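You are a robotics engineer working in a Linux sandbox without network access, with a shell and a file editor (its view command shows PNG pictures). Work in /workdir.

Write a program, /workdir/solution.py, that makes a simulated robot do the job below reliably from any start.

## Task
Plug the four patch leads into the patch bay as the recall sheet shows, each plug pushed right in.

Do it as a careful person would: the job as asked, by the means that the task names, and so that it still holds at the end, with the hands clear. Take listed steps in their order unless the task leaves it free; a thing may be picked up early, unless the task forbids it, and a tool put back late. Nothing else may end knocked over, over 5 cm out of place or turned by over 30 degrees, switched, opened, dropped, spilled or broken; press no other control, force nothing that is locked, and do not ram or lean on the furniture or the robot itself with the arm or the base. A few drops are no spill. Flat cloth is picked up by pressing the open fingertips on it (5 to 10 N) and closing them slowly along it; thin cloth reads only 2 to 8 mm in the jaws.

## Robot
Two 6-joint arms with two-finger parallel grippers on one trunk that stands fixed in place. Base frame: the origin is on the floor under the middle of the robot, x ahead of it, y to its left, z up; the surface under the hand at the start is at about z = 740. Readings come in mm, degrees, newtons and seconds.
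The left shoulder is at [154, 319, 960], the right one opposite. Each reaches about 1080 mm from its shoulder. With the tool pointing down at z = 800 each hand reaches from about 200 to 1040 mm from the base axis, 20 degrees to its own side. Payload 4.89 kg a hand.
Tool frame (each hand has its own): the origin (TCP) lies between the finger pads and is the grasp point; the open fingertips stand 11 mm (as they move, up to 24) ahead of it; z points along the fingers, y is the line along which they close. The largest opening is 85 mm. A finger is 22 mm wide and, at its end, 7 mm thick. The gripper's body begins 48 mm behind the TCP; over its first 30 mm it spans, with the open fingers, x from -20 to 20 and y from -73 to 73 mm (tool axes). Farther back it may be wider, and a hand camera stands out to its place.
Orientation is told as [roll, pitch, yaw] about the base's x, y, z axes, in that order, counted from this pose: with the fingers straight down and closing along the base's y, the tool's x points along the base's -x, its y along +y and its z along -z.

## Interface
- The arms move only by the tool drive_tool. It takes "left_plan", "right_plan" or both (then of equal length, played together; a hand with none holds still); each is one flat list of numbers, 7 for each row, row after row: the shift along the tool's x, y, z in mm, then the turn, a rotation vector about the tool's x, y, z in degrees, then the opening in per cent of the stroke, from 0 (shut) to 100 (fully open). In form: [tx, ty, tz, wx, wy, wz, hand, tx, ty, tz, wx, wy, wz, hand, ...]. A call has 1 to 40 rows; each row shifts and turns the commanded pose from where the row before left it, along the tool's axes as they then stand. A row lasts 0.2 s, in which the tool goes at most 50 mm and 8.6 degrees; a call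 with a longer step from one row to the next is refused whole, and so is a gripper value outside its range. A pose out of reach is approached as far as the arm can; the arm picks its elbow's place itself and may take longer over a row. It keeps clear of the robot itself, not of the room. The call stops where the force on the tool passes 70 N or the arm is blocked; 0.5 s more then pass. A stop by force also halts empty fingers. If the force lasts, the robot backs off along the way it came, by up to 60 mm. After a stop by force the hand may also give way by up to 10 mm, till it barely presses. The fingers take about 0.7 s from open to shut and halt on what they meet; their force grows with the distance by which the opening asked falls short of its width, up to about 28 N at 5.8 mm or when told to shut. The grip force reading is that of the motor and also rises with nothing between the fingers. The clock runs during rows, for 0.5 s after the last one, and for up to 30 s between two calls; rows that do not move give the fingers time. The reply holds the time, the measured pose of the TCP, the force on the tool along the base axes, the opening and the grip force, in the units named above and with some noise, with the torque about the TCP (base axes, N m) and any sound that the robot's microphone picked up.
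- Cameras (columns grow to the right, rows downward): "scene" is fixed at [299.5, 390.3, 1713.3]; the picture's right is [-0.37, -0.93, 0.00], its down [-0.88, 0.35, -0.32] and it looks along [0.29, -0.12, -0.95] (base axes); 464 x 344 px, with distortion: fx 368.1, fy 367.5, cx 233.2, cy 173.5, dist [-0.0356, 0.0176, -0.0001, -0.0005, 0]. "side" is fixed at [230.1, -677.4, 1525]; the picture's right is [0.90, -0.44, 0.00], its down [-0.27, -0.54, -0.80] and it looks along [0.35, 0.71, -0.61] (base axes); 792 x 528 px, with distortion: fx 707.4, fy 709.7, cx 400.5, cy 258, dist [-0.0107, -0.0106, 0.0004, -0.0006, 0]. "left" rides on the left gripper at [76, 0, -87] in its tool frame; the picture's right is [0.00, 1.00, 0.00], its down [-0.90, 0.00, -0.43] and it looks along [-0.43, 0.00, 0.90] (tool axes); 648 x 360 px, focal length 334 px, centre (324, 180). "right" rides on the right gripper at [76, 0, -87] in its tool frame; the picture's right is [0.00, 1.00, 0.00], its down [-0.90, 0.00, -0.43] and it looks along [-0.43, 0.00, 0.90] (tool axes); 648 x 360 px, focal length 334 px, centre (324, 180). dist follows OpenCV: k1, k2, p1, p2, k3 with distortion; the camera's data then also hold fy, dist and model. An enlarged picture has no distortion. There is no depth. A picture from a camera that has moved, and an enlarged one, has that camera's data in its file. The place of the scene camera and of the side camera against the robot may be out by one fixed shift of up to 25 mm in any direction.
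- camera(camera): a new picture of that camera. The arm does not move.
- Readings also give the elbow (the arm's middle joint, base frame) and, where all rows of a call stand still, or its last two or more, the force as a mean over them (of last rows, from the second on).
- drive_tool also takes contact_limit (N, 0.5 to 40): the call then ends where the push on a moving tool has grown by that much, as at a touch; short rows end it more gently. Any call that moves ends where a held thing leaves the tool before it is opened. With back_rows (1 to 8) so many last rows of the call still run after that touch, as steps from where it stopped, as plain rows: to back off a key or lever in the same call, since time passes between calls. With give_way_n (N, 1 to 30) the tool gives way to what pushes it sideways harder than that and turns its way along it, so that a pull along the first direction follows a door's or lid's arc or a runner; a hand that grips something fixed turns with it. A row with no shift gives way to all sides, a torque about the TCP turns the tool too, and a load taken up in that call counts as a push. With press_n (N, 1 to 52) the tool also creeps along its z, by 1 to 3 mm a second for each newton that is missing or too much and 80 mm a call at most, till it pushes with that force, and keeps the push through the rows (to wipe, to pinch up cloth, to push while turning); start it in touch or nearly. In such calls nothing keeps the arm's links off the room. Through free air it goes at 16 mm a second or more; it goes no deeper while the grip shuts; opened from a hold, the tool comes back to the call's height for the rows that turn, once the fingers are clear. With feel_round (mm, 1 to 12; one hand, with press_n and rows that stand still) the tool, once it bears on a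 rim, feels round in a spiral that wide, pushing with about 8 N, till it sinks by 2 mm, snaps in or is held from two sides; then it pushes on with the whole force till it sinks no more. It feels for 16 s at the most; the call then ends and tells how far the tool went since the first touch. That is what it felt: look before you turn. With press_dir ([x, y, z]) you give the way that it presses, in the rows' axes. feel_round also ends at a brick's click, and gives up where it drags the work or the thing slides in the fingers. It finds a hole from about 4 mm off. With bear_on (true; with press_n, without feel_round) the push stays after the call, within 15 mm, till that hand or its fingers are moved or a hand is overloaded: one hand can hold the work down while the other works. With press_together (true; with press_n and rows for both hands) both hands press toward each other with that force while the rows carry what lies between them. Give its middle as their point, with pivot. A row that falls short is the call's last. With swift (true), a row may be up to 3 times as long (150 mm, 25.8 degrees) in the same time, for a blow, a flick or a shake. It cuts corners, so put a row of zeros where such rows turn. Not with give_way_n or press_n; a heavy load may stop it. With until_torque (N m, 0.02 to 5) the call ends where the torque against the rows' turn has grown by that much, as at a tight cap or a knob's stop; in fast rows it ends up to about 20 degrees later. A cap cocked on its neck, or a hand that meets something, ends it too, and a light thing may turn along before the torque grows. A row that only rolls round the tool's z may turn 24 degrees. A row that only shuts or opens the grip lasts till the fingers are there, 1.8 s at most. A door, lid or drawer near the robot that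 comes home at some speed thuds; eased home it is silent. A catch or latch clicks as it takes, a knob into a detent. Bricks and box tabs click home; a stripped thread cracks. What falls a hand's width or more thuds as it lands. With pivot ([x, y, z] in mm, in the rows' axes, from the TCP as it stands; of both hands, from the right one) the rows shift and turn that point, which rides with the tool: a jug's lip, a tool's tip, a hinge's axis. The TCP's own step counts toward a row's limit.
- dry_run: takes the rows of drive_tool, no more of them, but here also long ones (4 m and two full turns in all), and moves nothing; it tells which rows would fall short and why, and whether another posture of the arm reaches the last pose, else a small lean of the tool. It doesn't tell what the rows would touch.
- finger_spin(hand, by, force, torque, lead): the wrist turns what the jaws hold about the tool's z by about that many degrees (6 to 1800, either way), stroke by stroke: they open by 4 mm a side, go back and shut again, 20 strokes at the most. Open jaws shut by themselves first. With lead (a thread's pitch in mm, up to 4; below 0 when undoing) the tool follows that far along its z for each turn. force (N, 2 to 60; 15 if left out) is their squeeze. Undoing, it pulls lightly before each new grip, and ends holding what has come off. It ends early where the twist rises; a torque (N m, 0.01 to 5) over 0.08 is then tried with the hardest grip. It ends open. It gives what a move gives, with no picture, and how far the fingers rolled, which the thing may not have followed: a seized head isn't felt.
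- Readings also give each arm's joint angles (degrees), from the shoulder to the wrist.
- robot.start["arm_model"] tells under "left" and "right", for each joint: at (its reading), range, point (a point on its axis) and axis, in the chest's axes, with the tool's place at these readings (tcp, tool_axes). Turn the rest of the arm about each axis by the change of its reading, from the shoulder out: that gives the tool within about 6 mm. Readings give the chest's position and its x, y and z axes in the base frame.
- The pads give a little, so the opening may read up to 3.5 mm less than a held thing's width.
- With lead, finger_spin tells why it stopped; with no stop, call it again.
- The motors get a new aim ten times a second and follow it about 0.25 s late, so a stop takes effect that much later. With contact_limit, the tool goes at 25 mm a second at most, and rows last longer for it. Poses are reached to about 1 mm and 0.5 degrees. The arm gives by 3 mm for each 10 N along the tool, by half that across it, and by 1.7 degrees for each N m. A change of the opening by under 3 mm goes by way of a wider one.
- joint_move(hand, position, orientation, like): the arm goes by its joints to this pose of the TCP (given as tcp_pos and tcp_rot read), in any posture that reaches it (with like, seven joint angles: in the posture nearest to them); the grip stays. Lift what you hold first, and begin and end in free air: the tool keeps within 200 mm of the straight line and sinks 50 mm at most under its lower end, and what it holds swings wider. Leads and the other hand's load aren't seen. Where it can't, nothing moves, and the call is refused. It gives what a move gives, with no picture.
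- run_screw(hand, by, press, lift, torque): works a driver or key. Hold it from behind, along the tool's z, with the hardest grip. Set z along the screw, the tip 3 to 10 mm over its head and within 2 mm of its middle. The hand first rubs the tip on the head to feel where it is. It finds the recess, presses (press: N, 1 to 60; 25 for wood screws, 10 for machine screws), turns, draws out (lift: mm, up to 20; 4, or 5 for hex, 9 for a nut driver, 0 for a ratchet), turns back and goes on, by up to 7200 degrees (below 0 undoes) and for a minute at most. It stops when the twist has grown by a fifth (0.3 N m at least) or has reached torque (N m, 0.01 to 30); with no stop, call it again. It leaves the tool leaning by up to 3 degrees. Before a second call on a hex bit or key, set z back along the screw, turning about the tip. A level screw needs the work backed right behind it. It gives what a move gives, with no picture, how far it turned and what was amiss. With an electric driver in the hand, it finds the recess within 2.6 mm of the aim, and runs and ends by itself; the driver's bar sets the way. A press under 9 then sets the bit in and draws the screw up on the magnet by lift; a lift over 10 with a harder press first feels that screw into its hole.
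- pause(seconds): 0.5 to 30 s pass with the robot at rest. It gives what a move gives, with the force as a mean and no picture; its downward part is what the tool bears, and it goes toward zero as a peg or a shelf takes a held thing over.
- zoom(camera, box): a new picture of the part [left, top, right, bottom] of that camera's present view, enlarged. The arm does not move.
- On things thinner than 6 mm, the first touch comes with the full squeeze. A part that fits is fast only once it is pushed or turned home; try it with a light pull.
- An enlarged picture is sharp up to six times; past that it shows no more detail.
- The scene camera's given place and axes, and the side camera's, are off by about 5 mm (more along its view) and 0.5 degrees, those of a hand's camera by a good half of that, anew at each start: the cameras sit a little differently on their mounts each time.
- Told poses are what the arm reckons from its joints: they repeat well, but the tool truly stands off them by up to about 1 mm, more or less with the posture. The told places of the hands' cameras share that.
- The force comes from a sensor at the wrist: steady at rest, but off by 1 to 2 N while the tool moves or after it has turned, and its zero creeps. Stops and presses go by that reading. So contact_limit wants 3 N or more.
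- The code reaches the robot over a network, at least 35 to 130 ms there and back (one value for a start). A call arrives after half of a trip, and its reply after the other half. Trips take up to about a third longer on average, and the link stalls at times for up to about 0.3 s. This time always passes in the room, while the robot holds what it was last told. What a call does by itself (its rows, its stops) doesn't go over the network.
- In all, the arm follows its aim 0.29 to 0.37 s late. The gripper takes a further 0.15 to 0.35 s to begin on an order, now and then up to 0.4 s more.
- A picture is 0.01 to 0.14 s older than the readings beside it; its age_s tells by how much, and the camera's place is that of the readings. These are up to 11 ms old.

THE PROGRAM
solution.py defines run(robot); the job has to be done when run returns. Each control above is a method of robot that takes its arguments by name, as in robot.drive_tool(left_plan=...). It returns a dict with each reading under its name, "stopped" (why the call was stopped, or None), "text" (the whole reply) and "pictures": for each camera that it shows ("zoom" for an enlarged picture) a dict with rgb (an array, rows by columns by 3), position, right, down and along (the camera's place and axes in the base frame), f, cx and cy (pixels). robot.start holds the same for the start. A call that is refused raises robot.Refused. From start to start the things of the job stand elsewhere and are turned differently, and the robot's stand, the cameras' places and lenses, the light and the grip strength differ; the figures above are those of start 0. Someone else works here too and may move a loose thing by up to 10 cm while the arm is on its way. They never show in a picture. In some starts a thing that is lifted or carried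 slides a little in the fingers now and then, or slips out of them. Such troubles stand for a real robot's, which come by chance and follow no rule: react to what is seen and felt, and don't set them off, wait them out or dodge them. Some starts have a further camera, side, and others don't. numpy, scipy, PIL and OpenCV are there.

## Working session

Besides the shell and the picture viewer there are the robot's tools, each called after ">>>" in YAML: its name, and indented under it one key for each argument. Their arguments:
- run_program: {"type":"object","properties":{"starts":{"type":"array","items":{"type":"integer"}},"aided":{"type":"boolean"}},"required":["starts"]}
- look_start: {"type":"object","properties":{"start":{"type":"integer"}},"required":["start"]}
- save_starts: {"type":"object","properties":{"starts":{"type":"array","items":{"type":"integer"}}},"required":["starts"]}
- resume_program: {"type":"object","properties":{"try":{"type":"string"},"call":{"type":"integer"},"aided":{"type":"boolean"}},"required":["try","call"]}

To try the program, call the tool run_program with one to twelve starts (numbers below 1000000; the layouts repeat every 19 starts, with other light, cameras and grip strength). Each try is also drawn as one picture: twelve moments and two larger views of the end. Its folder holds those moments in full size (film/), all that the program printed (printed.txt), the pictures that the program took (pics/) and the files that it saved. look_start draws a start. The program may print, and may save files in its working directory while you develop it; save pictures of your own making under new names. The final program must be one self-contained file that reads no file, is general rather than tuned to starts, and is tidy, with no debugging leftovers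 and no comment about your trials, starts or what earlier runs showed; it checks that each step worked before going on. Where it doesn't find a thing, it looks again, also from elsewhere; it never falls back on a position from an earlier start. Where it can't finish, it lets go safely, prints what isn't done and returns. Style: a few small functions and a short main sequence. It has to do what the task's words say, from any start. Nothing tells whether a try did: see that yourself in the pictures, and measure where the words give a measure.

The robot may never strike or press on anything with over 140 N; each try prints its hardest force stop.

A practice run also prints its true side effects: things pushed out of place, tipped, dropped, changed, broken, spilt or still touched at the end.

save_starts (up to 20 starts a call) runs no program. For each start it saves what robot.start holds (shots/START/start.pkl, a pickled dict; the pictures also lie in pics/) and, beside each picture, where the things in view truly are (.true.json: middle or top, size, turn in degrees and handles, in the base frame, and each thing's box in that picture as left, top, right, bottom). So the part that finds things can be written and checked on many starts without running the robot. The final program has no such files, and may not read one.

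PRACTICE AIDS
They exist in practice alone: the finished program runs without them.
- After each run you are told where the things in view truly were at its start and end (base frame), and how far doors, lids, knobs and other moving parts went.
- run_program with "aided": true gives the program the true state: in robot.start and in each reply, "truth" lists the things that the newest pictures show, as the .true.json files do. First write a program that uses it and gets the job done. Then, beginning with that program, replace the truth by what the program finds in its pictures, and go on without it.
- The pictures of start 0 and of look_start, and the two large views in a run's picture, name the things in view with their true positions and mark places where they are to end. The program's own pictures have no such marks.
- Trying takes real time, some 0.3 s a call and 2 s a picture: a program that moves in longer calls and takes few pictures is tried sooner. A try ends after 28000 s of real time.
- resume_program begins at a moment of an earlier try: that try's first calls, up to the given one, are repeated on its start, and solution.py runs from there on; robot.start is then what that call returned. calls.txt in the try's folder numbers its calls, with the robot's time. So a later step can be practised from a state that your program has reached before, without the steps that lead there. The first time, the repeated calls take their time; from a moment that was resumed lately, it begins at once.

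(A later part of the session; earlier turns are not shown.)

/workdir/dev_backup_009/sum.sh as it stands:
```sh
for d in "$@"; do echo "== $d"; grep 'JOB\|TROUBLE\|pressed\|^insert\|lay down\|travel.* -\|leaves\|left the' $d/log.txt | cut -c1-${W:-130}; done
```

```bash
cd /workdir/dev && cat p1_bay.py p3_see.py dbg.py
```

```text
# ---------------------------------------------------------------- finding the bay

def bay_pattern(step):
    """The bay from above as two layers: brightness, and blue against red."""
    x, y = np.meshgrid(np.arange(-60, 61, step), np.arange(-114, 115, step), indexing="ij")
    panel = (abs(x) < 54) & (abs(y) < 100)
    strips = (abs(abs(x) - 43.5) < 6.5) & (abs(y) < 94)
    holes = np.hypot(x[..., None] - JACKS[:, 0], y[..., None] - JACKS[:, 1]).min(-1) < 3.6
    layers = [0.3 * panel + 0.6 * strips - 1.0 * holes, 1.0 * (panel & ~strips) + 0.5 * strips]
    return [cv2.GaussianBlur(np.float32(layer), (0, 0), 0.7) for layer in layers]


def spot_bay(view, centre, reach):
    """The best match of the bay within reach of centre, and how good it is (up to 1)."""
    step = 2.0
    pattern, span = bay_pattern(step), np.arange(-reach - 114, reach + 115, step)
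    logs = np.log(view.rgb.astype(np.float32) + 8)
    layers = [logs[..., 1], logs[..., 2] - logs[..., 0]]
    grain = np.float32(np.indices((len(span), len(span))).sum(0) % 2) * 0.06  # blank areas must not match
    best = (None, -1.0)
    for yaw in np.arange(-60, 61, 3):
        frame = Frame([centre[0], centre[1], TABLE_Z + BAY_HEIGHT], yaw)
        grid = frame.grid(span, span)
        score = sum(cv2.matchTemplate(view.sample(a - a.mean(), grid) + grain, b, cv2.TM_CCOEFF_NORMED)
                    for a, b in zip(layers, pattern)) / 2
        i, j = np.unravel_index(score.argmax(), score.shape)
        if score[i, j] > best[1]:
            best = (Frame(frame.to_base([span[i] + 60, span[j] + 114, 0]), yaw), float(score[i, j]))
    return best


def spot_holes(view, bay, reach):
    """Pixels of the free jacks, each sought within reach of where bay puts it."""
    step = 0.25
    span = np.arange(-reach - 6, reach + 6.1, step)
    radius = np.hypot(*np.meshgrid(*[np.arange(-6, 6.1, step)] * 2))
    disc = cv2.GaussianBlur(np.float32(radius > 3.4), (0, 0), 2.5)
    grey = np.log(view.rgb.astype(np.float32).mean(-1) + 20)
    found = {}
    for k, jack in enumerate(JACKS):
        frame = Frame(bay.to_base(jack), bay.yaw)
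        patch = view.sample(grey, frame.grid(span, span), 4.0) - 4.0
        score = cv2.matchTemplate(patch, disc, cv2.TM_CCOEFF_NORMED, mask=np.float32(radius < 6))
        score = np.nan_to_num(score, nan=0, posinf=0, neginf=0)
        i, j = np.unravel_index(score.argmax(), score.shape)
        if score[i, j] > 0.8 and 0 < min(i, j) and max(i, j) < len(score) - 1:
            around = np.maximum(score - score[i, j] + 0.03, 0)
            offset = (np.indices(score.shape) * around).sum((1, 2)) / around.sum() * step - reach
            found[k] = view.project(frame.to_base([*offset, 0]))
    return found


def calibrate(pictures, bay):
    """The bay's pose and the hand camera's mount that explain the jacks in all pictures."""
    seen = []
    for picture in pictures:
        view = View(picture)
        near, score = spot_bay(view, bay.origin, 30)
        if score > 0.45:
            seen.append((picture, spot_holes(view, near, 5)))
    seen = [(p, holes) for p, holes in seen if len(holes) >= 4]
    if len(seen) < 4:
        return None

    def misfit(x):
        jacks = Frame(x[:3], x[3]).to_base(JACKS)
        errors = [(View(p, x[4:]).project(jacks[list(h)]) - list(h.values())).ravel() for p, h in seen]
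        return np.concatenate(errors + [x[4:7] / 10, x[7:] / 0.6])

    fit = least_squares(misfit, [*bay.origin, bay.yaw, 0, 0, 0, 0, 0, 0], loss="soft_l1", f_scale=0.5)
    dbg("calib", np.round(fit.x, 2), [len(h) for _, h in seen], np.median(abs(fit.fun)), np.std(fit.fun))
    return (Frame(fit.x[:3], fit.x[3]), fit.x[4:]) if np.median(abs(fit.fun)) < 1.0 else None


def refit_bay(views, bay):
    """The pose near bay that puts the free jacks where they show, and how often each of them shows."""
    seen = [(view, holes) for view in views if (holes := spot_holes(view, bay, 6))]
    posed = lambda x: Frame(bay.origin + [x[0], x[1], 0], bay.yaw + x[2])

    def misfit(x):
        jacks = posed(x).to_base(JACKS)
        return np.concatenate([(v.project(jacks[list(h)]) - list(h.values())).ravel() for v, h in seen] + [0.1 * x])

    fit = least_squares(misfit, np.zeros(3), loss="soft_l1", f_scale=0.7)
    return posed(fit.x), Counter(LABELS[k] for _, holes in seen for k in holes)


# ---------------------------------------------------------------- finding the leads

# Colours as (log red/green, log green/blue), counted from the white of the bay's labels.
LEAD_TINTS = {"red": (0.98, 0.02), "yellow": (0.25, 0.93), "blue": (-0.33, -0.57), "green": (-0.61, 0.43)}
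OTHER_TINTS = [(0.0, 0.0), (-0.04, -0.13), (0.27, 0.28), (0.42, 0.40), (0.50, 0.20)]


def tint(rgb):
    logs = np.log(np.asarray(rgb, np.float32) + 8)
    return logs[..., :2] - logs[..., 1:]


def label_white(view, bay):
    strips = bay.grid([-49, -38.5, 38.5, 49], np.arange(-90, 90, 2.0))
    return np.median(tint(view.sample(view.rgb, strips)).reshape(-1, 2), axis=0)


def colour_masks(rgb, white):
    """For each lead, how surely each pixel has its colour (0 to 1)."""
    tints = tint(cv2.GaussianBlur(rgb.astype(np.float32), (0, 0), 0.7)) - np.float32(white)
    far = [np.linalg.norm(tints - np.float32(t), axis=-1) for t in [*LEAD_TINTS.values(), *OTHER_TINTS]]
    return {colour: np.clip(0.5 + (np.min(far[:k] + far[k + 1:], axis=0) - far[k]) / 0.3, 0, 1)
            for k, colour in enumerate(LEAD_TINTS)}


def clear_of_fingers(view, position, axes, opening):
    """The pixels that the hand's own fingers don't hide."""
    clear = np.ones(view.rgb.shape[:2], np.uint8)
    for *centre, radius in hand_spheres(opening):
        point = position + axes @ centre
        depth = (point - view.position) @ view.axes[:, 2]
        if centre[2] > -70 and depth > 20:
            pixel = view.project(point).astype(int).tolist()
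            cv2.circle(clear, pixel, int((radius + 1) * view.focal[0] / depth), 0, -1)
    return clear


def find_wall(view, bay):
    """How far to the left the table reaches."""
    ys = np.arange(260, 640, 2.0)
    table = Frame([*bay.origin[:2], TABLE_Z], 0).grid(np.arange(-250, -50, 4.0), ys)
    logs = np.log(view.sample(view.rgb, table).astype(float) + 8)
    steps = np.linalg.norm(np.median(logs[:, 3:] - logs[:, :-3], axis=0), axis=1)
    return bay.origin[1] + ys[np.argmax(steps > min(0.25, 0.5 * steps.max()))]


class Plug:
    """The middle of a plug's body and the way its pin points."""

    def __init__(self, colour, centre, way, quality=1.0):
        self.colour, self.quality = colour, quality
        self.centre, self.way = np.array(centre, float), unit(np.array(way, float))

    def at(self, along):
        return self.centre + np.multiply.outer(along, self.way)

    def __repr__(self):  # dbg
        return f"<{self.colour} {np.round(self.centre, 1)} {np.round(self.way * 100)} q{self.quality:.2f}>"  # dbg


def outline_distance(eye, rays, plug, first, last, radius):
    """By how many mm each ray passes a stretch of the plug's axis of that radius; below 0 it hits."""
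    offset = eye - plug.centre
    start, slope = offset @ plug.way, rays @ plug.way
    side, drift = offset - start * plug.way, rays - slope[:, None] * plug.way
    lean = np.maximum(np.linalg.norm(drift, axis=-1), 1e-6)
    nearest = -(drift @ side) / lean ** 2
    passing = np.linalg.norm(side + nearest[:, None] * drift, axis=-1)
    along = abs(start + nearest * slope - (first + last) / 2) - (last - first) / 2
    beyond = along * lean - np.sqrt(np.maximum(radius ** 2 - passing ** 2, 0)) * abs(slope)
    return np.maximum(passing - radius, beyond)


class Patch:
    """The pixels of one view around a plug, to hold the plug's outline against."""

    def __init__(self, view, plug, size=32.0):
        scale = view.focal[0] / max((plug.centre - view.position) @ view.axes[:, 2], 50.0)
        span = np.arange(-size * scale, size * scale, max(1, round(scale * 0.6)))
        disc = np.stack(np.meshgrid(span, span), -1).reshape(-1, 2)
        pixels = np.round(disc[np.linalg.norm(disc, axis=1) < size * scale] + view.project(plug.centre))
        pixels = pixels[((pixels >= 0) & (pixels < view.rgb.shape[1::-1])).all(1)].astype(int)
        others = np.max([mask for colour, mask in view.masks.items() if colour != plug.colour], 0) > 0.6
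        pixels = pixels[(view.clear > cv2.dilate(np.uint8(others), None))[pixels[:, 1], pixels[:, 0]]]
        self.eye, self.rays = view.position, view.ray(pixels)
        self.seen = view.masks[plug.colour][pixels[:, 1], pixels[:, 0]]
        self.blur = max(0.6 / scale, 0.3)

    def distances(self, plug):
        return (outline_distance(self.eye, self.rays, plug, -BODY_LENGTH / 2, BODY_LENGTH / 2, BODY_RADIUS),
                outline_distance(self.eye, self.rays, plug, -BODY_LENGTH / 2 - 13, 0.0, 3.5))

    def misfit(self, plug):
        distance = np.minimum(*self.distances(plug))
        return (0.5 - 0.5 * np.tanh(distance / (2 * self.blur)) - self.seen) * self.blur

    def quality(self, plug):
        """How well the colour fills the body and shuns its flanks and pin; None if out of view."""
        body, tail = self.distances(plug)
        pin = outline_distance(self.eye, self.rays, plug, 0.0, BODY_LENGTH / 2 + 14, 3.0)
        inside, around = body < -1.2, (body > 1.5) & (body < 4.5) & (tail > 1.5)
        if inside.sum() < 12 or around.sum() < 12:
            return None
        share = lambda part, otherwise: self.seen[part].mean() if part.any() else otherwise
        return (self.seen[inside].mean() - self.seen[around].mean()
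                - 0.3 * share((pin < 0) & (body > 1.5), 0) - 0.3 * (1 - share((tail < -1.5) & (body > 1.5), 1)))


def plug_quality(patches, plug):
    scores = sorted(q for q in (patch.quality(plug) for patch in patches) if q is not None)
    if len(scores) < min(2, len(patches)):
        return 0.0
    return float(np.mean(scores[len(scores) > 2:])) - max(plug.way[2] - 0.4, 0)


def fit_plug(views, guess):
    """The pose near guess whose outline fits the colour in all the views."""
    patches = [Patch(view, guess) for view in views]
    across = np.linalg.svd(guess.way[None])[2][1:]
    posed = lambda x: Plug(guess.colour, guess.centre + x[:3], guess.way + x[3:] @ across / 15)

    def misfit(x):
        plug = posed(x)
        sunk = np.maximum(TABLE_Z + BODY_RADIUS - 1.5 - plug.at([-15, 15])[:, 2], 0)
        propped = 3 * np.tanh((plug.at([BODY_LENGTH / 2 + PIN_LENGTH])[:, 2] - TABLE_Z - 1.2) / 3) * (guess.way[2] < -0.25)
        return np.concatenate([patch.misfit(plug) for patch in patches] + [2 * sunk, propped, 0.02 * x])

    plug = posed(least_squares(misfit, np.zeros(5), x_scale=5.0, max_nfev=20, ftol=1e-3).x)
    plug.quality = plug_quality(patches, plug)
    return plug


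def plug_near(views, colour, point):
    """The plug that best explains a thick spot of colour, trying every way that it may point."""
    patches = [Patch(view, Plug(colour, point, UP), 24.0) for view in views]
    ways = [turn(UP, a) @ turn([0, 1, 0], b)[:, 0] for b in (0, 30, 60, -30) for a in range(0, 360, 20)]
    way = max(ways, key=lambda w: plug_quality(patches, Plug(colour, point, w)))
    plug = fit_plug(views, Plug(colour, point, way))
    return max((fit_plug(views, Plug(colour, plug.centre, sign * plug.way)) for sign in (1, -1)),
               key=lambda p: p.quality)


def find_clouds(views, centre):
    """For each colour: the points that show it in all views, and points rated by their likeness to a plug."""
    spans = np.arange(-360, 160, 4.0), np.arange(-260, 480, 4.0), np.arange(3, 200, 4.0)
    grid = np.stack(np.meshgrid(*spans, indexing="ij"), -1).reshape(len(spans[0]), -1, 3)
    grid = np.float32(grid + [*centre[:2], TABLE_Z])
    pixels = [view.project(grid).astype(np.float32) for view in views]
    clear = np.array([cv2.remap(v.clear, p, None, cv2.INTER_NEAREST) for v, p in zip(views, pixels)], bool)
    clouds, spots = {}, {}
    for colour in SHEET:
        masks = [cv2.dilate(np.uint8(view.masks[colour] > 0.5), None) for view in views]
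        inside = clear * np.array([cv2.remap(cv2.distanceTransform(mask, cv2.DIST_L2, 3), p, None, cv2.INTER_LINEAR)
                                   for mask, p in zip(masks, pixels)])
        shown = (inside > 0.5).sum(0)
        clouds[colour], points = grid[shown >= np.maximum(clear.sum(0), 3)], grid[shown >= 3]
        scales = np.array([(points - view.position) @ view.axes[:, 2] / view.focal[0] for view in views])
        radii = np.sort(BODY_RADIUS - abs((inside[:, shown >= 3] - 1) * scales - BODY_RADIUS), 0)
        spots[colour] = points, 0.1 * radii[0] + 0.9 * radii[1:].mean(0) - 2.0 * (points[:, 1] < centre[1] - 165)
    return clouds, spots


def find_plugs(views, colour, spots, known, doubted):
    """The plugs of one lead apart from the known ones; a closer look showed none at the doubted places."""
    (points, rating), found, done = spots, [], [np.zeros(3)]
    for _ in range(8):
        done += [point for plug in known + found for point in plug.at(np.arange(-25, 20, 3.0))]
        rating = np.where(cKDTree(done).query(points)[0] > 14, rating, 0)
        if len(known) + sum(plug.quality > 0.88 for plug in found) >= 2 or rating.max(initial=0) < 3:
            break
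        done.append(points[rating.argmax()])
        plug = plug_near(views, colour, done[-1])
        plug.quality -= 0.12 * sum(np.linalg.norm(plug.centre - place) < 12 for place in doubted)
        if plug.quality > 0.7 and all(np.linalg.norm(plug.centre - other.centre) > 10 for other in known + found):
            found.append(plug)
    return sorted(found, key=lambda plug: -plug.quality)[:2 - len(known)]


def trace_cable(views, plug, steps):
    """Points along the cable, 6 mm apart, from the plug's end on."""
    images = [cv2.GaussianBlur(np.where(v.clear, v.masks[plug.colour], 0.4), (0, 0), 1.0) for v in views]
    bends = 0.2 * np.array(list(product((-1, 0, 1), repeat=3)))
    paths, scores = plug.at([-22.0, -28.0])[None], np.zeros(1)
    for _ in range(steps):
        ahead = paths[:, -1:] + 6 * unit(unit(paths[:, -1:] - paths[:, -2:-1]) + bends)
        gains = sum(view.sample(image, ahead) for view, image in zip(views, images)) - 9 * (ahead[..., 2] < TABLE_Z)
        total, ahead = (scores[:, None] + gains - (bends ** 2).sum(1)).ravel(), ahead.reshape(-1, 3)
        order = np.argsort(-total)
        best = order[np.sort(np.unique(np.round(ahead[order] / 1.5), axis=0, return_index=True)[1])[:150]]
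        paths, scores = np.concatenate([paths[best // len(bends)], ahead[best, None]], 1), total[best]
    return paths[0]


def standing_height(views, home):
    """How far a plug in its jack stands above home; None where it doesn't show."""
    raised = lambda height: Plug(home.colour, home.at(-height), home.way)
    patches = [Patch(view, raised(8)) for view in views]
    height = min(np.arange(-4, 26, 0.5), key=lambda h: sum((p.misfit(raised(h)) ** 2).sum() for p in patches))
    dbg("standing", home.colour, height, round(plug_quality(patches, raised(height)), 2))
    return height if plug_quality(patches, raised(height)) > 0.6 else None


def held_pose(view, position, axes, held):
    """The held plug's pose in the tool's axes, from where the two ends of its body show."""
    eye, side = (view.position - position) @ axes - held.centre, np.array([0.0, 1.0, 0.0])
    toward = np.cross(side, held.way)
    ts, ys = np.arange(-36, 36, 0.2), np.arange(-10, 10.1, 0.25)
    plane = position + (held.at(ts)[:, None] + ys[:, None] * side) @ axes.T
    logs = cv2.GaussianBlur(np.log(view.sample(view.rgb, plane).astype(np.float32) + 5), (0, 0), 1.2)
    flanks = [abs(ys - y) < 0.7 for y in (-5.3, 5.3)]
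    steps, colour = 5 * np.gradient(logs, axis=0), view.sample(view.masks[held.colour], plane)
    edges = np.mean([np.tanh(np.linalg.norm(steps[:, f].mean(1), axis=-1)) for f in flanks], 0)
    filled = 0.2 * np.cumsum(np.max([colour[:, f].mean(1) for f in flanks], 0)) / BODY_LENGTH
    slide, rise = np.meshgrid(np.arange(-18, 18, 0.2), np.arange(-8, 8.1, 0.4))
    scale = (eye @ toward) / (eye @ toward - rise - 4.5)
    front, rear = (eye @ held.way + (slide + end * BODY_LENGTH / 2 - eye @ held.way) * scale for end in (1, -1))
    match = np.interp(front, ts, edges + filled) + np.interp(rear, ts, edges - filled)
    best = np.argmax(match - 0.02 * abs(slide) - 0.04 * abs(rise))
    return Plug(held.colour, held.at(slide.flat[best]) + rise.flat[best] * toward, held.way, match.flat[best])


import pickle
np.set_printoptions(precision=1, suppress=True, linewidth=220)
DBG = dict(truth=[], n=0)
def dbg(*a):
    with open('log.txt', 'a') as f: print(*a, file=f)
def dbg_log(a, options):
    r = a.reply
    extra = [l for l in r['text'].split('\n') if not l.startswith(('left', 'right', 'chest', 'time', 'stops so far'))]
    dbg('   .', r['time'], a.side[0], a.position, a.rpy, 'F', a.force, 'w', a.width, r[a.side + '_gripper_force'], [k for k in options], (r['stopped'] or '')[:200], [e[:300] for e in extra if not e.startswith('stopped')] or '')
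def dbg_picture(a, r):
    DBG['truth'] = r.get('truth', []); DBG['n'] += 1
    DBG.setdefault('recent', []).append(DBG['truth'])
    pic = list(r['pictures'].values())[0]
    with open('data.pkl', 'ab') as f:
        pickle.dump(dict(n=DBG['n'], truth=DBG['truth'], position=a.position, rpy=a.rpy, width=a.width, mount=a.mount, pic={k: v for k, v in pic.items() if k != 'rgb'}), f)
    dbg('   picture', DBG['n'])
def dbg_true(tr):
    out = []
    for col in SHEET:
        L = [t for t in tr if t['name'] == col + ' patch lead']
        for t in tr:
            if t['name'] == col + ' plug' and L:
                c = np.array(t['centre']); ends = [e for e in L[0]['corners'] if abs(np.linalg.norm(c - e) - 34) < 2.5]
                if ends:
                    e = min(ends, key=lambda e: abs(np.degrees(np.arccos(unit(np.array(e) - c)[2])) - t['tilt']) / 3 + abs(np.linalg.norm(c - e) - 34))
                    out.append(Plug(col, c - 8.5 * unit(c - e), c - e))
    return out
def dbg_plugs(hand, room):
    out = []
    for tr in DBG['recent'][-4:][::-1]:
        out += [p for p in dbg_true(tr) if all(np.linalg.norm(p.centre - q.centre) > 6 for q in out)]
    return [p for p in out if all(np.linalg.norm(p.centre - room.plug_in(j).centre) > 10 for j in room.seated)]
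def dbg_near(hand, plug):
    P = [p for p in dbg_true(DBG['truth']) if p.colour == plug.colour and np.linalg.norm(p.centre - plug.centre) < 30]
    return min(P, key=lambda p: np.linalg.norm(p.centre - plug.centre)) if P else plug
def dbg_held(hand, held):
    p = dbg_near(hand, Plug(held.colour, hand.position + hand.axes @ held.centre, hand.axes @ held.way, -1))
    return Plug(p.colour, (p.centre - hand.position) @ hand.axes, p.way @ hand.axes, p.quality)
def dbg_survey(hand, room):
    T = []
    for tr in DBG['recent'][-4:][::-1]:
        T += [(t['name'][0], np.array(t['centre'])) for t in tr if t['name'].endswith(' plug') and all(np.linalg.norm(np.array(t['centre']) - q) > 4 for _, q in T)]
    err = lambda p: min([np.linalg.norm(p.at(8.5) - q) for c, q in T if c == p.colour[0]] + [99])
    dbg("SURVEY wall", round(room.wall), "kit", round(room.kit), sorted(room.seated), sorted(room.filled - room.seated), ' '.join(f"{p.colour[0]}{p.quality * 100:.0f}" + (f"(e{err(p):.0f})" if T and err(p) > 6 else '') for p in room.loose), 'missing', 8 - len(room.filled) - len(room.loose))
    dbg("   loose", room.loose)
```

```bash
cd /workdir/dev && cat exp1.py; cat sum.sh; cat rd.py; cat surv.py; cat t15.py; ls ../runs; ls ../runs/011*; nproc
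```

```text
def dbg_scene(hand, room, colour, jack, tag, shot=False):
    tr = []
    for cam in ('scene', 'side'):
        try:
            r = hand.robot.zoom(camera=cam, box=[330, 130, 690, 370]) if cam == 'side' and shot else hand.robot.camera(camera=cam)
        except hand.robot.Refused: continue
        tr += r.get('truth', [])
    P = []
    for t in tr:
        if t['name'] == colour + ' plug' and np.linalg.norm(np.array(t['centre']) - hand.position) > 50 and not P:
            P.append((np.array(t['centre']) - [*room.plug_in(jack).centre[:2], 740], t['tilt']))
    L = [t for t in tr if t['name'] == colour + ' patch lead'][:1]
    dbg('SCENE', tag, 'hand', hand.position - [*room.plug_in(jack).centre[:2], 740], 'B', P, 'top', [t.get('top_z') for t in L], 'F', hand.force)

def insert(hand, room, held, jack):
    back, cost = best_insertion(room, held, jack)
    position, axes = tool_for(held, room.plug_in(jack, HOVER), back)
    rpy = tool_rpy(axes)
    if not any(j in room.filled for j in SHEET[held.colour]):
        S = lambda tag, shot=False: dbg_scene(hand, room, held.colour, jack, tag, shot)
        hand.move([*hand.position[:2], 900], step=20.0); S('up900')
        hand.move([*hand.position[:2], 1000], step=20.0); S('up1000', True)
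        top = position + back * 200; top[2] = 1000
        hand.move(top, rpy, step=20.0); S('top', True)
        for z in (950, 900, position[2]):
            hand.move([*top[:2], z], rpy, step=15.0); S('down', z < 890)
        hand.move(position + back * 100, rpy, step=15.0); S('lane100')
    else:
        travel(hand, room, position + back * LANE, rpy, 845.0, held)
    hand.move(position, rpy, step=15.0, contact_limit=GENTLE)
    if aim(hand, room, jack) and enter(hand, room, held, jack, back):
        dbg_scene(hand, room, held.colour, jack, 'end', True)
        return True
    return False

def run(robot):
    hand = Arm(robot, "left")
    Arm(robot, "right").move([400, -380, 1120], [0, 0, 0])
    room = find_bay(robot, hand)
    for _ in range(6):
        try:
            survey(hand, room, 0)
            work(hand, room)
        except Trouble as trouble:
            dbg("TROUBLE", trouble)
            back_off(hand)
    survey(hand, room, 0)
for d in "$@"; do echo "== $d: $(tail -n 3 $d/printed.txt | cut -c1-200)"; grep 'JOB\|TROUBLE\|pressed.*False\|lay down\|MOVED\|missing [1-9]\|(e[0-9]' $d/log.txt | sed 's/ \+/ /g; s/SURVEY wall [0-9]* kit [-0-9]* \[.*\] \[.*\] /  seen /' | cut -c1-${W:-110}; done
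import pickle,glob,cv2,sys,numpy as np
def records(d):
    out=[]
    with open(d+'/data.pkl','rb') as f:
        while True:
            try: out.append(pickle.load(f))
            except EOFError: break
    fs=[f for f in sorted(glob.glob(d+'/pics/*.png'),key=lambda f:int(f.split('/')[-1].split('_')[0])) if not f.split('/')[-1].startswith('000_') and f.endswith(('_left.png','_zoom.png'))]
    fs=fs[-len(out):]
    for r,f in zip(out,fs): r['file']=f
    return out
def pic(r):
    p=dict(r['pic']); p['rgb']=cv2.imread(r['file'])[...,::-1].copy(); return p
def montage(ims,cols,sc,name='/workdir/dev/m.png'):
    ims=[cv2.resize(i,None,fx=sc,fy=sc,interpolation=cv2.INTER_AREA) for i in ims]
    while len(ims)%cols: ims.append(ims[0]*0)
    cv2.imwrite(name,np.vstack([np.hstack(ims[i:i+cols]) for i in range(0,len(ims),cols)]))
if __name__=='__main__':
    R=records(sys.argv[1]); ims=[]
    for n in sys.argv[4:]:
        im=cv2.imread(R[int(n)-1]['file']); cv2.putText(im,n,(5,25),0,0.8,(0,255,255),2); ims.append(im)
    montage(ims,int(sys.argv[2]),float(sys.argv[3]))
import re
from lib import *
from rd import *
def surveys(d):
    """(views, bay, truths) for each survey of a run"""
    R=records(d); L=open(d+'/log.txt').read().split('\n')
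    cal=[l for l in L if l.startswith('calib')][-1]
    v=[float(x) for x in re.findall(r'-?\d+\.\d*',cal.split(']')[0])]
    bay=Frame(v[:3],v[3]); out=[]; ns=[]
    first=None
    for l in L:
        if l.startswith('   picture'): ns.append(int(l.split()[1]))
        if l.startswith('calib'): first=ns[-4]
        if l.startswith('SURVEY'): out.append(ns[-4:])
    white=label_white(View(pic(R[first-1]),R[-1]['mount']),bay)
    return R,bay,white,out
def mkview(r,white):
    v=View(pic(r),r['mount']); v.masks=colour_masks(v.rgb,white); v.clear=clear_of_fingers(v,r['position'],tool_axes(r['rpy']),r['width']); return v
def truths(rs):
    out=[]; cen=[]
    for r in rs[::-1]:
        out+=[p for p in dbg_true(r['truth']) if all(np.linalg.norm(p.centre-q.centre)>6 for q in out)]
    for r in rs[::-1]:
        for t in r['truth']:
            if t['name'].endswith(' plug'):
                c=np.array(t['centre'])
                if all(np.linalg.norm(c-p.at(8.5))>5 for p in out): out.append(Plug(t['name'].split()[0],c+[0,0,8.5*(t['tilt']<10 or t['tilt']>170)],-UP,-1))
    return out
from surv import *
import time,lib
lib.dbg=lambda *a: print(*a)
def state(d,k,filled):
    R,bay,white,S=surveys('../runs/'+d); ns=S[k]
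    room=Room(bay); room.white=white; room.wall=578; room.views=[mkview(R[n-1],white) for n in ns]; room.filled=set(filled); room.seated=set(filled)
    t0=time.time(); follow_bay(room); room.clouds,spots=find_clouds(room.views,room.home)
    room.loose=[plug for colour, jacks in SHEET.items() for plug in find_plugs(room.views, colour, spots[colour], [room.plug_in(jack) for jack in jacks if jack in room.filled], room.doubted)]
    print(room.loose,time.time()-t0); return room
if __name__=='__main__':
  for d,k,f in (('009_start13',1,['KEYS']),('009_start13',2,['KEYS','AMP']),('009_start13',0,[])):
    room=state(d,k,f); t0=time.time()
    jack,g=next_job(room); print(jack,g.position,tool_rpy(g.axes),g.held,time.time()-t0)
    now=Plug(g.held.colour,g.position+UP*70+g.axes@g.held.centre,g.axes@g.held.way)
    spot=free_spot(room,g.held,now); p,a=tool_for(g.held,spot,UP); print(spot,p,tool_rpy(a),time.time()-t0, room.plug_in('KEYS'))
002_start0
003_start0
004_start0
005_start0
005_start1
005_start11
005_start14
005_start16
005_start18
005_start2
005_start3
005_start5
005_start6
005_start7
005_start9
006_start0
007_start1
008_start1
009_start13
009_start2
009_start9
010_start0
010_start1
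010_start13
011_start0
011_start1
../runs/011_start0:
calls.txt
data.pkl
film
film.png
log.txt
pics
printed.txt
solution.py

../runs/011_start1:
calls.txt
data.pkl
film
film.png
log.txt
pics
printed.txt
solution.py
2
```

View /workdir/start0/pics/000_side.png

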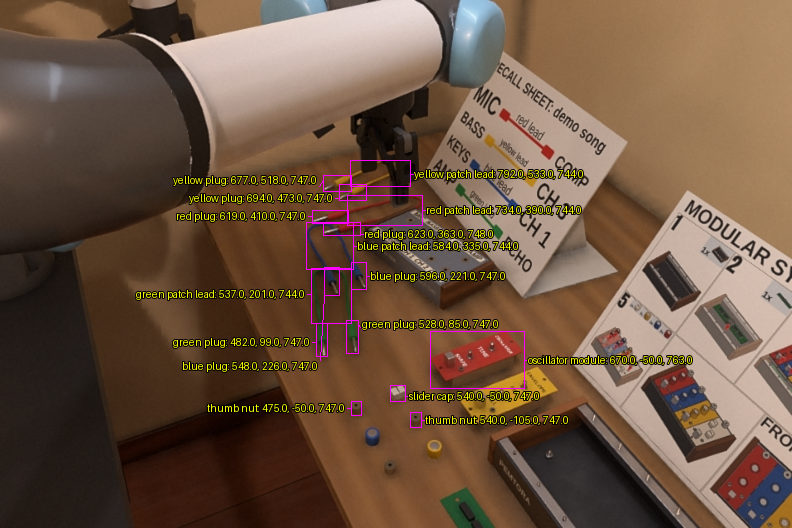

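```bash
cd /workdir && for d in runs/011_start1 runs/011_start0; do echo == $d; grep 'calib\|JOB\|insert\|SCENE\|loose' $d/log.txt | sed 's/array//g; s/ \+/ /g' | grep -v 'up900' | cut -c1-330; done; python3 -c "import mujoco" 2>&1; python3 -c "import numba" 2>&1; which gcc cc g++
```

```text
== runs/011_start1
calib [757.1 232. 788.6 -2.1 0.6 -0.6 -3. 0. 0.2 -0.1] [10, 9, 10, 9] 0.08227126642259464 0.27220953691463057
 loose [<red [605.2 407.6 745.4] [-86. -51. -0.] q0.99>, <red [580.9 448.7 745.5] [-86. -52. -0.] q0.98>, <yellow [652.3 537.1 746.8] [-99. -4. -9.] q0.93>, <yellow [647.8 584.6 746.9] [-99. -4. -10.] q0.88>, <blue [636.5 160.7 745.4] [ 24. -97. -0.] q0.97>, <blue [590.3 149.7 745.4] [ 20. -98. -0.] q0.96>, <green [540.1 104.3 7
JOB KEYS <blue [636.5 160.7 747. ] [ 24. -97. -0.] q0.97> (45, 0, 0, 6.3) True False 0.8
SCENE up1000 hand [-146.9 -55.9 259.7] B [(([-198.1, -53.2, 25. ]), 49)] top [981.0] F [-0.3 0.4 -1.7]
SCENE top hand [-218.9 7.8 259.8] B [(([-154.1, 54.8, 36. ]), 6)] top [1036.0] F [ 0. -1.8 -1.3]
SCENE down hand [-218.2 8.4 209.9] B [(([-149.1, 53.8, 35. ]), 13)] top [990.0] F [ 0.4 -2.5 -0.4]
SCENE down hand [-217.9 8.2 160.2] B [(([-148.1, 55.8, 34. ]), 19)] top [962.0] F [ 0.2 -2.9 -0.5]
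SCENE down hand [-218.2 7.8 120. ] B [(([-146.1, 56.8, 34. ]), 22)] top [953.0] F [-0.2 -2.2 -0.2]
SCENE lane100 hand [-118.2 3.7 119.5] B [(([-145.1, 51.8, 16. ]), 66)] top [900.0] F [-0.1 -2.3 -0.8]
SCENE end hand [-100.6 3.4 153. ] B [(([-0.1, -0.2, 56. ]), 0)] top [870.0] F [ 0.3 0.5 -0.4]
 loose [<red [580.7 448.7 745.8] [-86. -51. -2.] q0.99>, <red [605. 407.4 745.7] [-86. -51. -1.] q0.99>, <yellow [652.3 537.1 746.9] [-99. -4. -10.] q0.93>, <yellow [647.1 584.4 747. ] [-99. -4. -11.] q0.92>, <blue [666.3 283.5 766.8] [-79. -24. -57.] q0.98>, <green [539.9 104.3 746.3] [-12. -99. 6.] q1.00>]
JOB CH 1 <blue [666.3 283.5 766.8] [-79. -24. -57.] q0.98> (45, 0, 0, 8.5) True False 0.1
SCENE end hand [-96.8 1.2 154.4] B [(([43.8, -1.8, 56. ]), 0)] top [956.0] F [0.2 0.7 0.8]
 loose [<red [580.6 448.6 745.6] [-86. -52. -1.] q0.99>, <red [605. 407.4 745.6] [-86. -52. -1.] q0.99>, <yellow [652. 537. 746.9] [-99. -5. -10.] q0.95>, <yellow [647.2 584.5 747. ] [-99. -4. -10.] q0.92>, <green [539.9 104.3 746.4] [-12. -99. 6.] q1.00>, <green [538.9 102.3 757.9] [ 0. -52. -85.] q0.71>]
JOB AMP <green [539.9 104.3 747. ] [-12. -99. 0.] q1.00> (45, 0, 0, 6.3) True False 0.8
SCENE up1000 hand [-234.4 -38.3 260. ] B [(([-283.5, -27.2, 23. ]), 52)] top [982.0] F [ 0.3 0.2 -1.1]
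SCENE top hand [-217.8 7.5 260.8] B [(([-150.5, 50.8, 36. ]), 6)] top [1038.0] F [ 0.1 -1.9 -0.3]
SCENE down hand [-218. 7.5 209.6] B [(([-150.5, 50.8, 36. ]), 6)] top [992.0] F [ 0. -1.8 -0.6]
SCENE down hand [-218.4 8.2 159.8] B [(([-155.5, 53.8, 34. ]), 20)] top [964.0] F [ 0.3 -2.1 -0.6]
SCENE down hand [-218.5 7.4 120.4] B [(([-153.5, 54.8, 33. ]), 23)] top [952.0] F [ 0.3 -1.9 -0.3]
SCENE lane100 hand [-118.7 4.9 120.1] B [(([-138.5, 47.8, 21. ]), 58)] top [911.0] F [-0.1 -1.4 -0.8]
SCENE end hand [-101.4 1.3 150.8] B [(([ 0.5, -0.2, 56. ]), 0)] top [896.0] F [ 0.1 -0.4 -1.4]
 loose [<red [604.7 407.3 745.7] [-86. -51. -2.] q0.98>, <red [580.5 448.4 745.9] [-86. -51. -3.] q0.98>, <yellow [652.3 537.1 746.8] [-99. -5. -9.] q0.92>, <yellow [647.2 584.5 746.9] [-99. -4. -10.] q0.90>, <green [682.2 170.6 768. ] [-59. -56. -59.] q1.00>]
JOB BASS <yellow [652.3 537.1 747. ] [-100. -5. -0.] q0.92> (45, -30, 0, 6.3) True False 2.2
SCENE up1000 hand [-113.9 266.2 259.6] B [(([-106.5, 310.8, 23. ]), 54)] top [981.0] F [ 0.5 -0.8 -0.3]
SCENE top hand [-185.5 116.1 260. ] B [(([-110.5, 164.8, 35. ]), 13)] top [1031.0] F [-0.7 -0.1 -0.5]
SCENE down hand [-185.4 116. 209.9] B [(([-110.5, 164.8, 35. ]), 13)] top [985.0] F [-0.7 0.1 0. ]
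SCENE down hand [-184.7 115.6 159.8] B [(([-111.5, 162.8, 31. ]), 31)] top [951.0] F [-0.7 0.2 -0.5]
SCENE down hand [-185. 116. 119.6] B [(([-130.5, 172.8, 21. ]), 57)] top [911.0] F [-1. 0.2 -0.4]
SCENE lane100 hand [-100.7 62.2 120.7] B [(([-138.5, 178.8, 19. ]), 61)] top [896.0] F [-0.7 -0.1 -1.2]
SCENE end hand [-87.9 55.5 154.8] B [(([ 0.5, -0.2, 56. ]), 0)] top [861.0] F [-0.3 0.1 0.4]
 loose [<red [602.8 404.8 745.7] [-91. -40. -2.] q0.99>, <red [579.1 447.7 745.5] [-87. -49. -1.] q0.99>, <yellow [648.5 440.3 764.3] [-78. 54. -33.] q0.88>, <green [681. 173.7 767.9] [-63. -49. -60.] q1.00>]
JOB CH 3 <yellow [648.5 440.3 764.3] [-78. 54. -33.] q0.88> (45, 0, -8, 8.5) True False 0.2
SCENE end hand [-96.1 3.6 153.2] B [(([ 48.5, 109.2, 56. ]), 1)] top [954.0] F [-0.1 -0.1 -0.4]
 loose [<red [578.7 447.8 745.6] [-87. -49. -1.] q0.99>, <red [602.9 404.7 745.7] [-91. -41. -2.] q0.99>, <green [681. 173.7 768. ] [-63. -49. -60.] q1.00>]
JOB MIC <red [602.9 404.7 747. ] [-91. -41. -0.] q0.99> (45, 0, 0, 6.3) True False 0.8
SCENE up1000 hand [-165.6 105.4 260.2] B [(([-196.8, 149.9, 22. ]), 56)] top [981.0] F [ 0.3 -0.6 -1.4]
SCENE top hand [-218.8 7.6 260. ] B [(([-153.8, 48.9, 36. ]), 8)] top [1037.0] F [-0.4 0.5 0. ]
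SCENE down hand [-218.7 7.5 209.5] B [(([-150.8, 51.9, 35. ]), 15)] top [991.0] F [0.1 0.3 0.2]
SCENE down hand [-218.4 8.1 160.2] B [(([-149.8, 53.9, 34. ]), 20)] top [963.0] F [-1. 0.7 -0.6]
SCENE down hand [-218.4 7.9 120.2] B [(([-149.8, 55.9, 33. ]), 23)] top [957.0] F [-0.5 0.1 0.1]
SCENE lane100 hand [-118. 4.4 119.7] B [(([-128.8, 51.9, 19. ]), 62)] top [906.0] F [-0.7 1.5 -0.2]
SCENE end hand [-101.8 4.1 151.7] B [(([ 0.2, -0.1, 56. ]), 0)] top [865.0] F [ 0.5 0.1 -0.2]
 loose [<red [731. 354.2 751.2] [-91. -14. -39.] q0.93>, <green [680.8 173.7 767.9] [-63. -49. -60.] q1.00>]
== runs/011_start0
calib [717.4 197.3 789.9 11.6 -0. 2.2 -3.4 -0.1 0.1 0. ] [10, 10, 9, 10] 0.07250402287940005 0.14387797264427876
 loose [<red [631.4 409.8 747.2] [-99. -8. 11.] q0.96>, <red [635.2 362.4 747.3] [-99. -4. 13.] q0.94>, <yellow [707.5 477.2 748.6] [-94. -29. -18.] q0.92>, <yellow [688.5 519.7 751.3] [-87. -17. -46.] q0.90>, <blue [549.7 236.9 747. ] [-11. -99. -4.] q1.00>, <blue [597. 231.6 747.2] [-11. -99. 5.] q0.97>, <green [485.3 109.4 74
JOB KEYS <blue [549.7 236.9 747. ] [-11. -99. -0.] q1.00> (45, 0, 0, 6.3) True False 0.8
SCENE up1000 hand [-188.1 49.9 260.3] B [(([-129. , 65.2, 25. ]), 49)] top [981.0] F [ 0.2 0.3 -1. ]
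SCENE top hand [-213.8 -44.1 259.8] B [(([-136. , -63.8, 36. ]), 6)] top [1035.0] F [ 1.2 0.8 -1.5]
SCENE down hand [-214. -44.1 210.6] B [(([-134. , -69.8, 35. ]), 13)] top [990.0] F [ 1.3 0.4 -1.3]
SCENE down hand [-213.9 -43.8 159.5] B [(([-133. , -71.8, 34. ]), 18)] top [961.0] F [ 1.2 0.5 -1.1]
SCENE down hand [-213.9 -45. 121.4] B [(([-132. , -72.8, 34. ]), 21)] top [951.0] F [ 1.3 0.6 -1.1]
SCENE lane100 hand [-116.1 -23.8 121.8] B [(([-120. , -66.8, 19. ]), 61)] top [904.0] F [ 1.5 0.6 -1.4]
SCENE end hand [-98.3 -18.5 155.3] B [(([-109. , -63.8, 22. ]), 55)] top [870.0] F [ 0.1 -0.4 -0.7]
 loose [<red [631.3 409.8 747.3] [-99. -8. 12.] q0.96>, <red [635.7 353.1 747.5] [-98. -14. 13.] q0.95>, <yellow [706.7 476.8 748.8] [-95. -29. -14.] q0.95>, <yellow [690.4 521.5 748.4] [-94. -29. -15.] q0.94>, <blue [638.8 136.9 768.7] [-79. 11. -61.] q0.97>, <green [485.2 109.3 747.4] [-28. -96. -1.] q1.00>, <green [531.2 95.7
JOB CH 1 <blue [638.8 136.9 768.7] [-79. 11. -61.] q0.97> (45, 0, 0, 8.5) True False 0.1
SCENE end hand [-95.1 -21. 153.9] B [(([ 0.1, 0.1, 56. ]), 0)] top [956.0] F [ 0.5 0.4 -0.5]
 loose [<red [631.4 409.9 747.4] [-99. -8. 13.] q0.97>, <red [635.4 353.2 747.6] [-98. -14. 15.] q0.93>, <yellow [690.7 521.9 747.9] [-95. -29. -14.] q0.93>, <yellow [708.2 477.6 748.3] [-94. -28. -17.] q0.90>, <green [485.3 109.3 747.2] [-28. -96. 1.] q1.00>, <green [531.2 95.9 747.3] [-29. -96. 4.] q1.00>]
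JOB AMP <green [485.3 109.3 747. ] [-28. -96. 0.] q1.00> (45, 0, 0, 6.3) True False 0.8
SCENE up1000 hand [-264.8 -5.4 260. ] B [(([-213.9, -9.3, 23. ]), 52)] top [981.0] F [ 0. 0.1 -0.9]
SCENE top hand [-213.9 -44. 260.5] B [(([-136.9, -76.3, 36. ]), 7)] top [1036.0] F [ 1.1 1.3 -1.6]
SCENE down hand [-213.8 -44.1 209.9] B [(([-133.9, -77.3, 35. ]), 14)] top [989.0] F [ 1.7 0.6 -1.1]
SCENE down hand [-213.3 -44.3 159.4] B [(([-131.9, -78.3, 34. ]), 20)] top [964.0] F [ 1.3 0.7 -1.1]
SCENE down hand [-214.2 -44.9 122. ] B [(([-130.9, -78.3, 34. ]), 22)] top [955.0] F [ 1. 0.5 -1.1]
SCENE lane100 hand [-116.5 -23.7 121.2] B [(([-113.9, -74.3, 18. ]), 62)] top [903.0] F [ 1. 0.8 -1.5]
SCENE end hand [-97.7 -21.1 154.8] B [(([-52.9, -59.3, 9. ]), 79)] top [865.0] F [-0.4 -0.1 -0.2]
 loose [<red [631.5 409.9 747.4] [-99. -7. 10.] q0.96>, <red [635.8 353.3 747.3] [-99. -13. 11.] q0.96>, <yellow [690.6 521.7 748.3] [-94. -29. -16.] q0.92>, <yellow [707.9 477.4 748.4] [-94. -29. -17.] q0.91>]
JOB BASS <yellow [707.9 477.4 747. ] [-96. -29. -0.] q0.91> (-30, 0, 0, 6.3) False False 6.8
 loose [<red [631.5 410.1 746.7] [-99. -7. 9.] q0.98>, <red [635.7 353.2 747.3] [-98. -14. 13.] q0.96>, <yellow [541.7 287.2 746.6] [-84. -54. -5.] q0.99>, <yellow [616.7 520.4 747.2] [-39. 92. 7.] q0.93>]
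JOB BASS <yellow [541.7 287.2 747. ] [-84. -54. -0.] q0.99> (45, 0, 0, 6.3) True False 0.9
SCENE up1000 hand [-176.2 56.7 260.2] B [(([-119.5, 206. , 22. ]), 55)] top [982.0] F [-0.1 0.2 -0.5]
SCENE top hand [-207.3 69. 260.5] B [(([-138.5, 107. , 36. ]), 10)] top [1035.0] F [ 2. 1.5 -0.8]
SCENE down hand [-207.4 69. 209.8] B [(([-133.5, 108. , 35. ]), 17)] top [987.0] F [ 2. 0.8 -0.6]
SCENE down hand [-207.1 68.7 160.3] B [(([-133.5, 109. , 34. ]), 22)] top [958.0] F [1.6 1.6 0.2]
SCENE down hand [-207. 69.1 121.6] B [(([-130.5, 107. , 32. ]), 28)] top [946.0] F [ 1.4 1.4 -0.1]
SCENE lane100 hand [-112.2 36.7 120.8] B [(([-143.5, 110. , 14. ]), 71)] top [898.0] F [ 1.4 1.6 -0.7]
SCENE end hand [-94.3 31.5 156.8] B [(([ 0.5, 1. , 56. ]), 0)] top [863.0] F [ 0.7 -0.4 -0.4]
 loose [<red [631.6 406.6 747.2] [-99. -12. 12.] q0.97>, <red [635.9 349.1 747.3] [-97. -20. 13.] q0.94>, <yellow [693.6 319. 759.2] [-92. -2. -40.] q0.83>]
JOB CH 3 <yellow [693.6 319. 759.2] [-92. -2. -40.] q0.83> (-30, 0, 0, 14.0) False True 8.1
 loose [<red [636.2 349.1 747.3] [-97. -20. 12.] q0.95>, <red [631.7 406.4 747.1] [-99. -12. 11.] q0.95>, <yellow [557.3 288.8 759.3] [-91. 9. -40.] q0.99>]
Traceback (most recent call last):
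  File "<string>", line 1, in <module>
    import numba
ModuleNotFoundError: No module named 'numba'which: no gcc in (/usr/local/sbin:/usr/local/bin:/usr/sbin:/usr/bin:/sbin:/bin)
which: no cc in (/usr/local/sbin:/usr/local/bin:/usr/sbin:/usr/bin:/sbin:/bin)
which: no g++ in (/usr/local/sbin:/usr/local/bin:/usr/sbin:/usr/bin:/sbin:/bin)
```

```bash
cd /workdir && grep -n 'JOB\|TROUBLE\|close look\|option' runs/010_start13/log.txt | head -12 | cut -c1-250; grep -n -B2 'TROUBLE the hand was stopped' runs/010_*/log.txt | cut -c1-330 | head -20; for d in runs/010_* runs/011_*; do grep 'calib' $d/log.txt | cut -c1-40; grep -o '<[a-z]* \[ *[89][0-9][0-9][^>]*>' $d/log.txt | head -4; done
```

```text
32:  option <blue [679.4  80.1 746.6] [  -2. -100.    2.] q0.99> KEYS (45, 0, 0, 6.3) True False 0.75
33:  option <blue [728.5  78.3 746.1] [  -1. -100.   -7.] q0.97> KEYS (45, 0, 0, 6.3) True False 0.8
34:JOB KEYS <blue [679.4  80.1 747. ] [  -2. -100.    0.] q0.99> (45, 0, 0, 6.3) True False 0.8
39:close look <blue [679.4  80.1 747. ] [  -2. -100.    0.] q0.99> -> <blue [680.1  79.6 745.6] [  -3. -100.    1.] q1.00> 0.99474 true <blue [680.2  76.5 747. ] [  -3. -100.    0.] q1.00>
47:TROUBLE the hand was stopped on its way
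68:  option <blue [725.1 104.8 761.2] [-53. -72. -44.] q0.98> KEYS (45, 0, 45, 8.5) True False 0.87
69:  option <blue [756.7  73.3 759.6] [-57. -70. -42.] q0.94> KEYS (45, -30, 25, 8.5) True False 1.31
70:JOB KEYS <blue [725.1 104.8 761.2] [-53. -72. -44.] q0.98> (45, 0, 45, 8.5) True False 0.9
75:close look <blue [725.1 104.8 761.2] [-53. -72. -44.] q0.98> -> <blue [724.9 104.8 762.7] [-51. -72. -47.] q0.98> 0.97716033 true <blue [723.4 102.1 761.9] [-52. -72. -46.] q1.00>
115:JOB push home KEYS [-96.6 -25.9  -0. ] 0.0
145:  option <blue [752.8 102.6 769.5] [-96.  21. -18.] q0.91> CH 1 (35, 15, 0, 8.5) True False 1.2
146:JOB CH 1 <blue [752.8 102.6 769.5] [-96.  21. -18.] q0.91> (35, 15, 0, 8.5) True False 1.2
runs/010_start13/log.txt-45-travel 0 21.6
runs/010_start13/log.txt-46-   . 66.5 l [737.3 107.5 858.2] [  0.  -20.6  34.2] F [ 2.7 -0.2 -0.3] w 14.0 22.9 ['contact_limit'] stopped in row 15 (left hand): the force on the tool changed by as much as was asked; the commanded pose now lies on the row's line, as far along as the tool got 
runs/010_start13/log.txt:47:TROUBLE the hand was stopped on its way
--
runs/010_start13/log.txt-346-travel 0 0.2
runs/010_start13/log.txt-347-   . 580.3 l [734.8 200.4 839.4] [ -0.6  30.5 -56.2] F [ 4.1 -7.5 -0.2] w 14.0 22.8 ['contact_limit'] stopped in row 31 (left hand): the force on the tool changed by as much as was asked; the commanded pose now lies on the row's line, as far along as the tool got 
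runs/010_start13/log.txt:348:TROUBLE the hand was stopped on its way
calib [717.3 197.4 790.7  11.6   0.5   2
calib [757.1 232.  788.5  -2.    0.4  -0
calib [851.  136.7 790.3  15.   -0.8   2
<red [807.8 337.6 746.4] [-100.   -4.    6.] q0.98>
<red [808.5 289.4 746.4] [-100.   -2.    5.] q0.97>
<red [808.5 289.9 746.7] [-100.   -1.    3.] q0.98>
<red [807.7 338.  746.9] [-100.   -2.    4.] q0.97>
calib [717.4 197.3 789.9  11.6  -0.    2
calib [757.1 232.  788.6  -2.1   0.6  -0
```

```bash
cd /workdir && python3 dev/rd.py runs/010_start13 2 1 5 6 8 9
```

```text
(no output)
```

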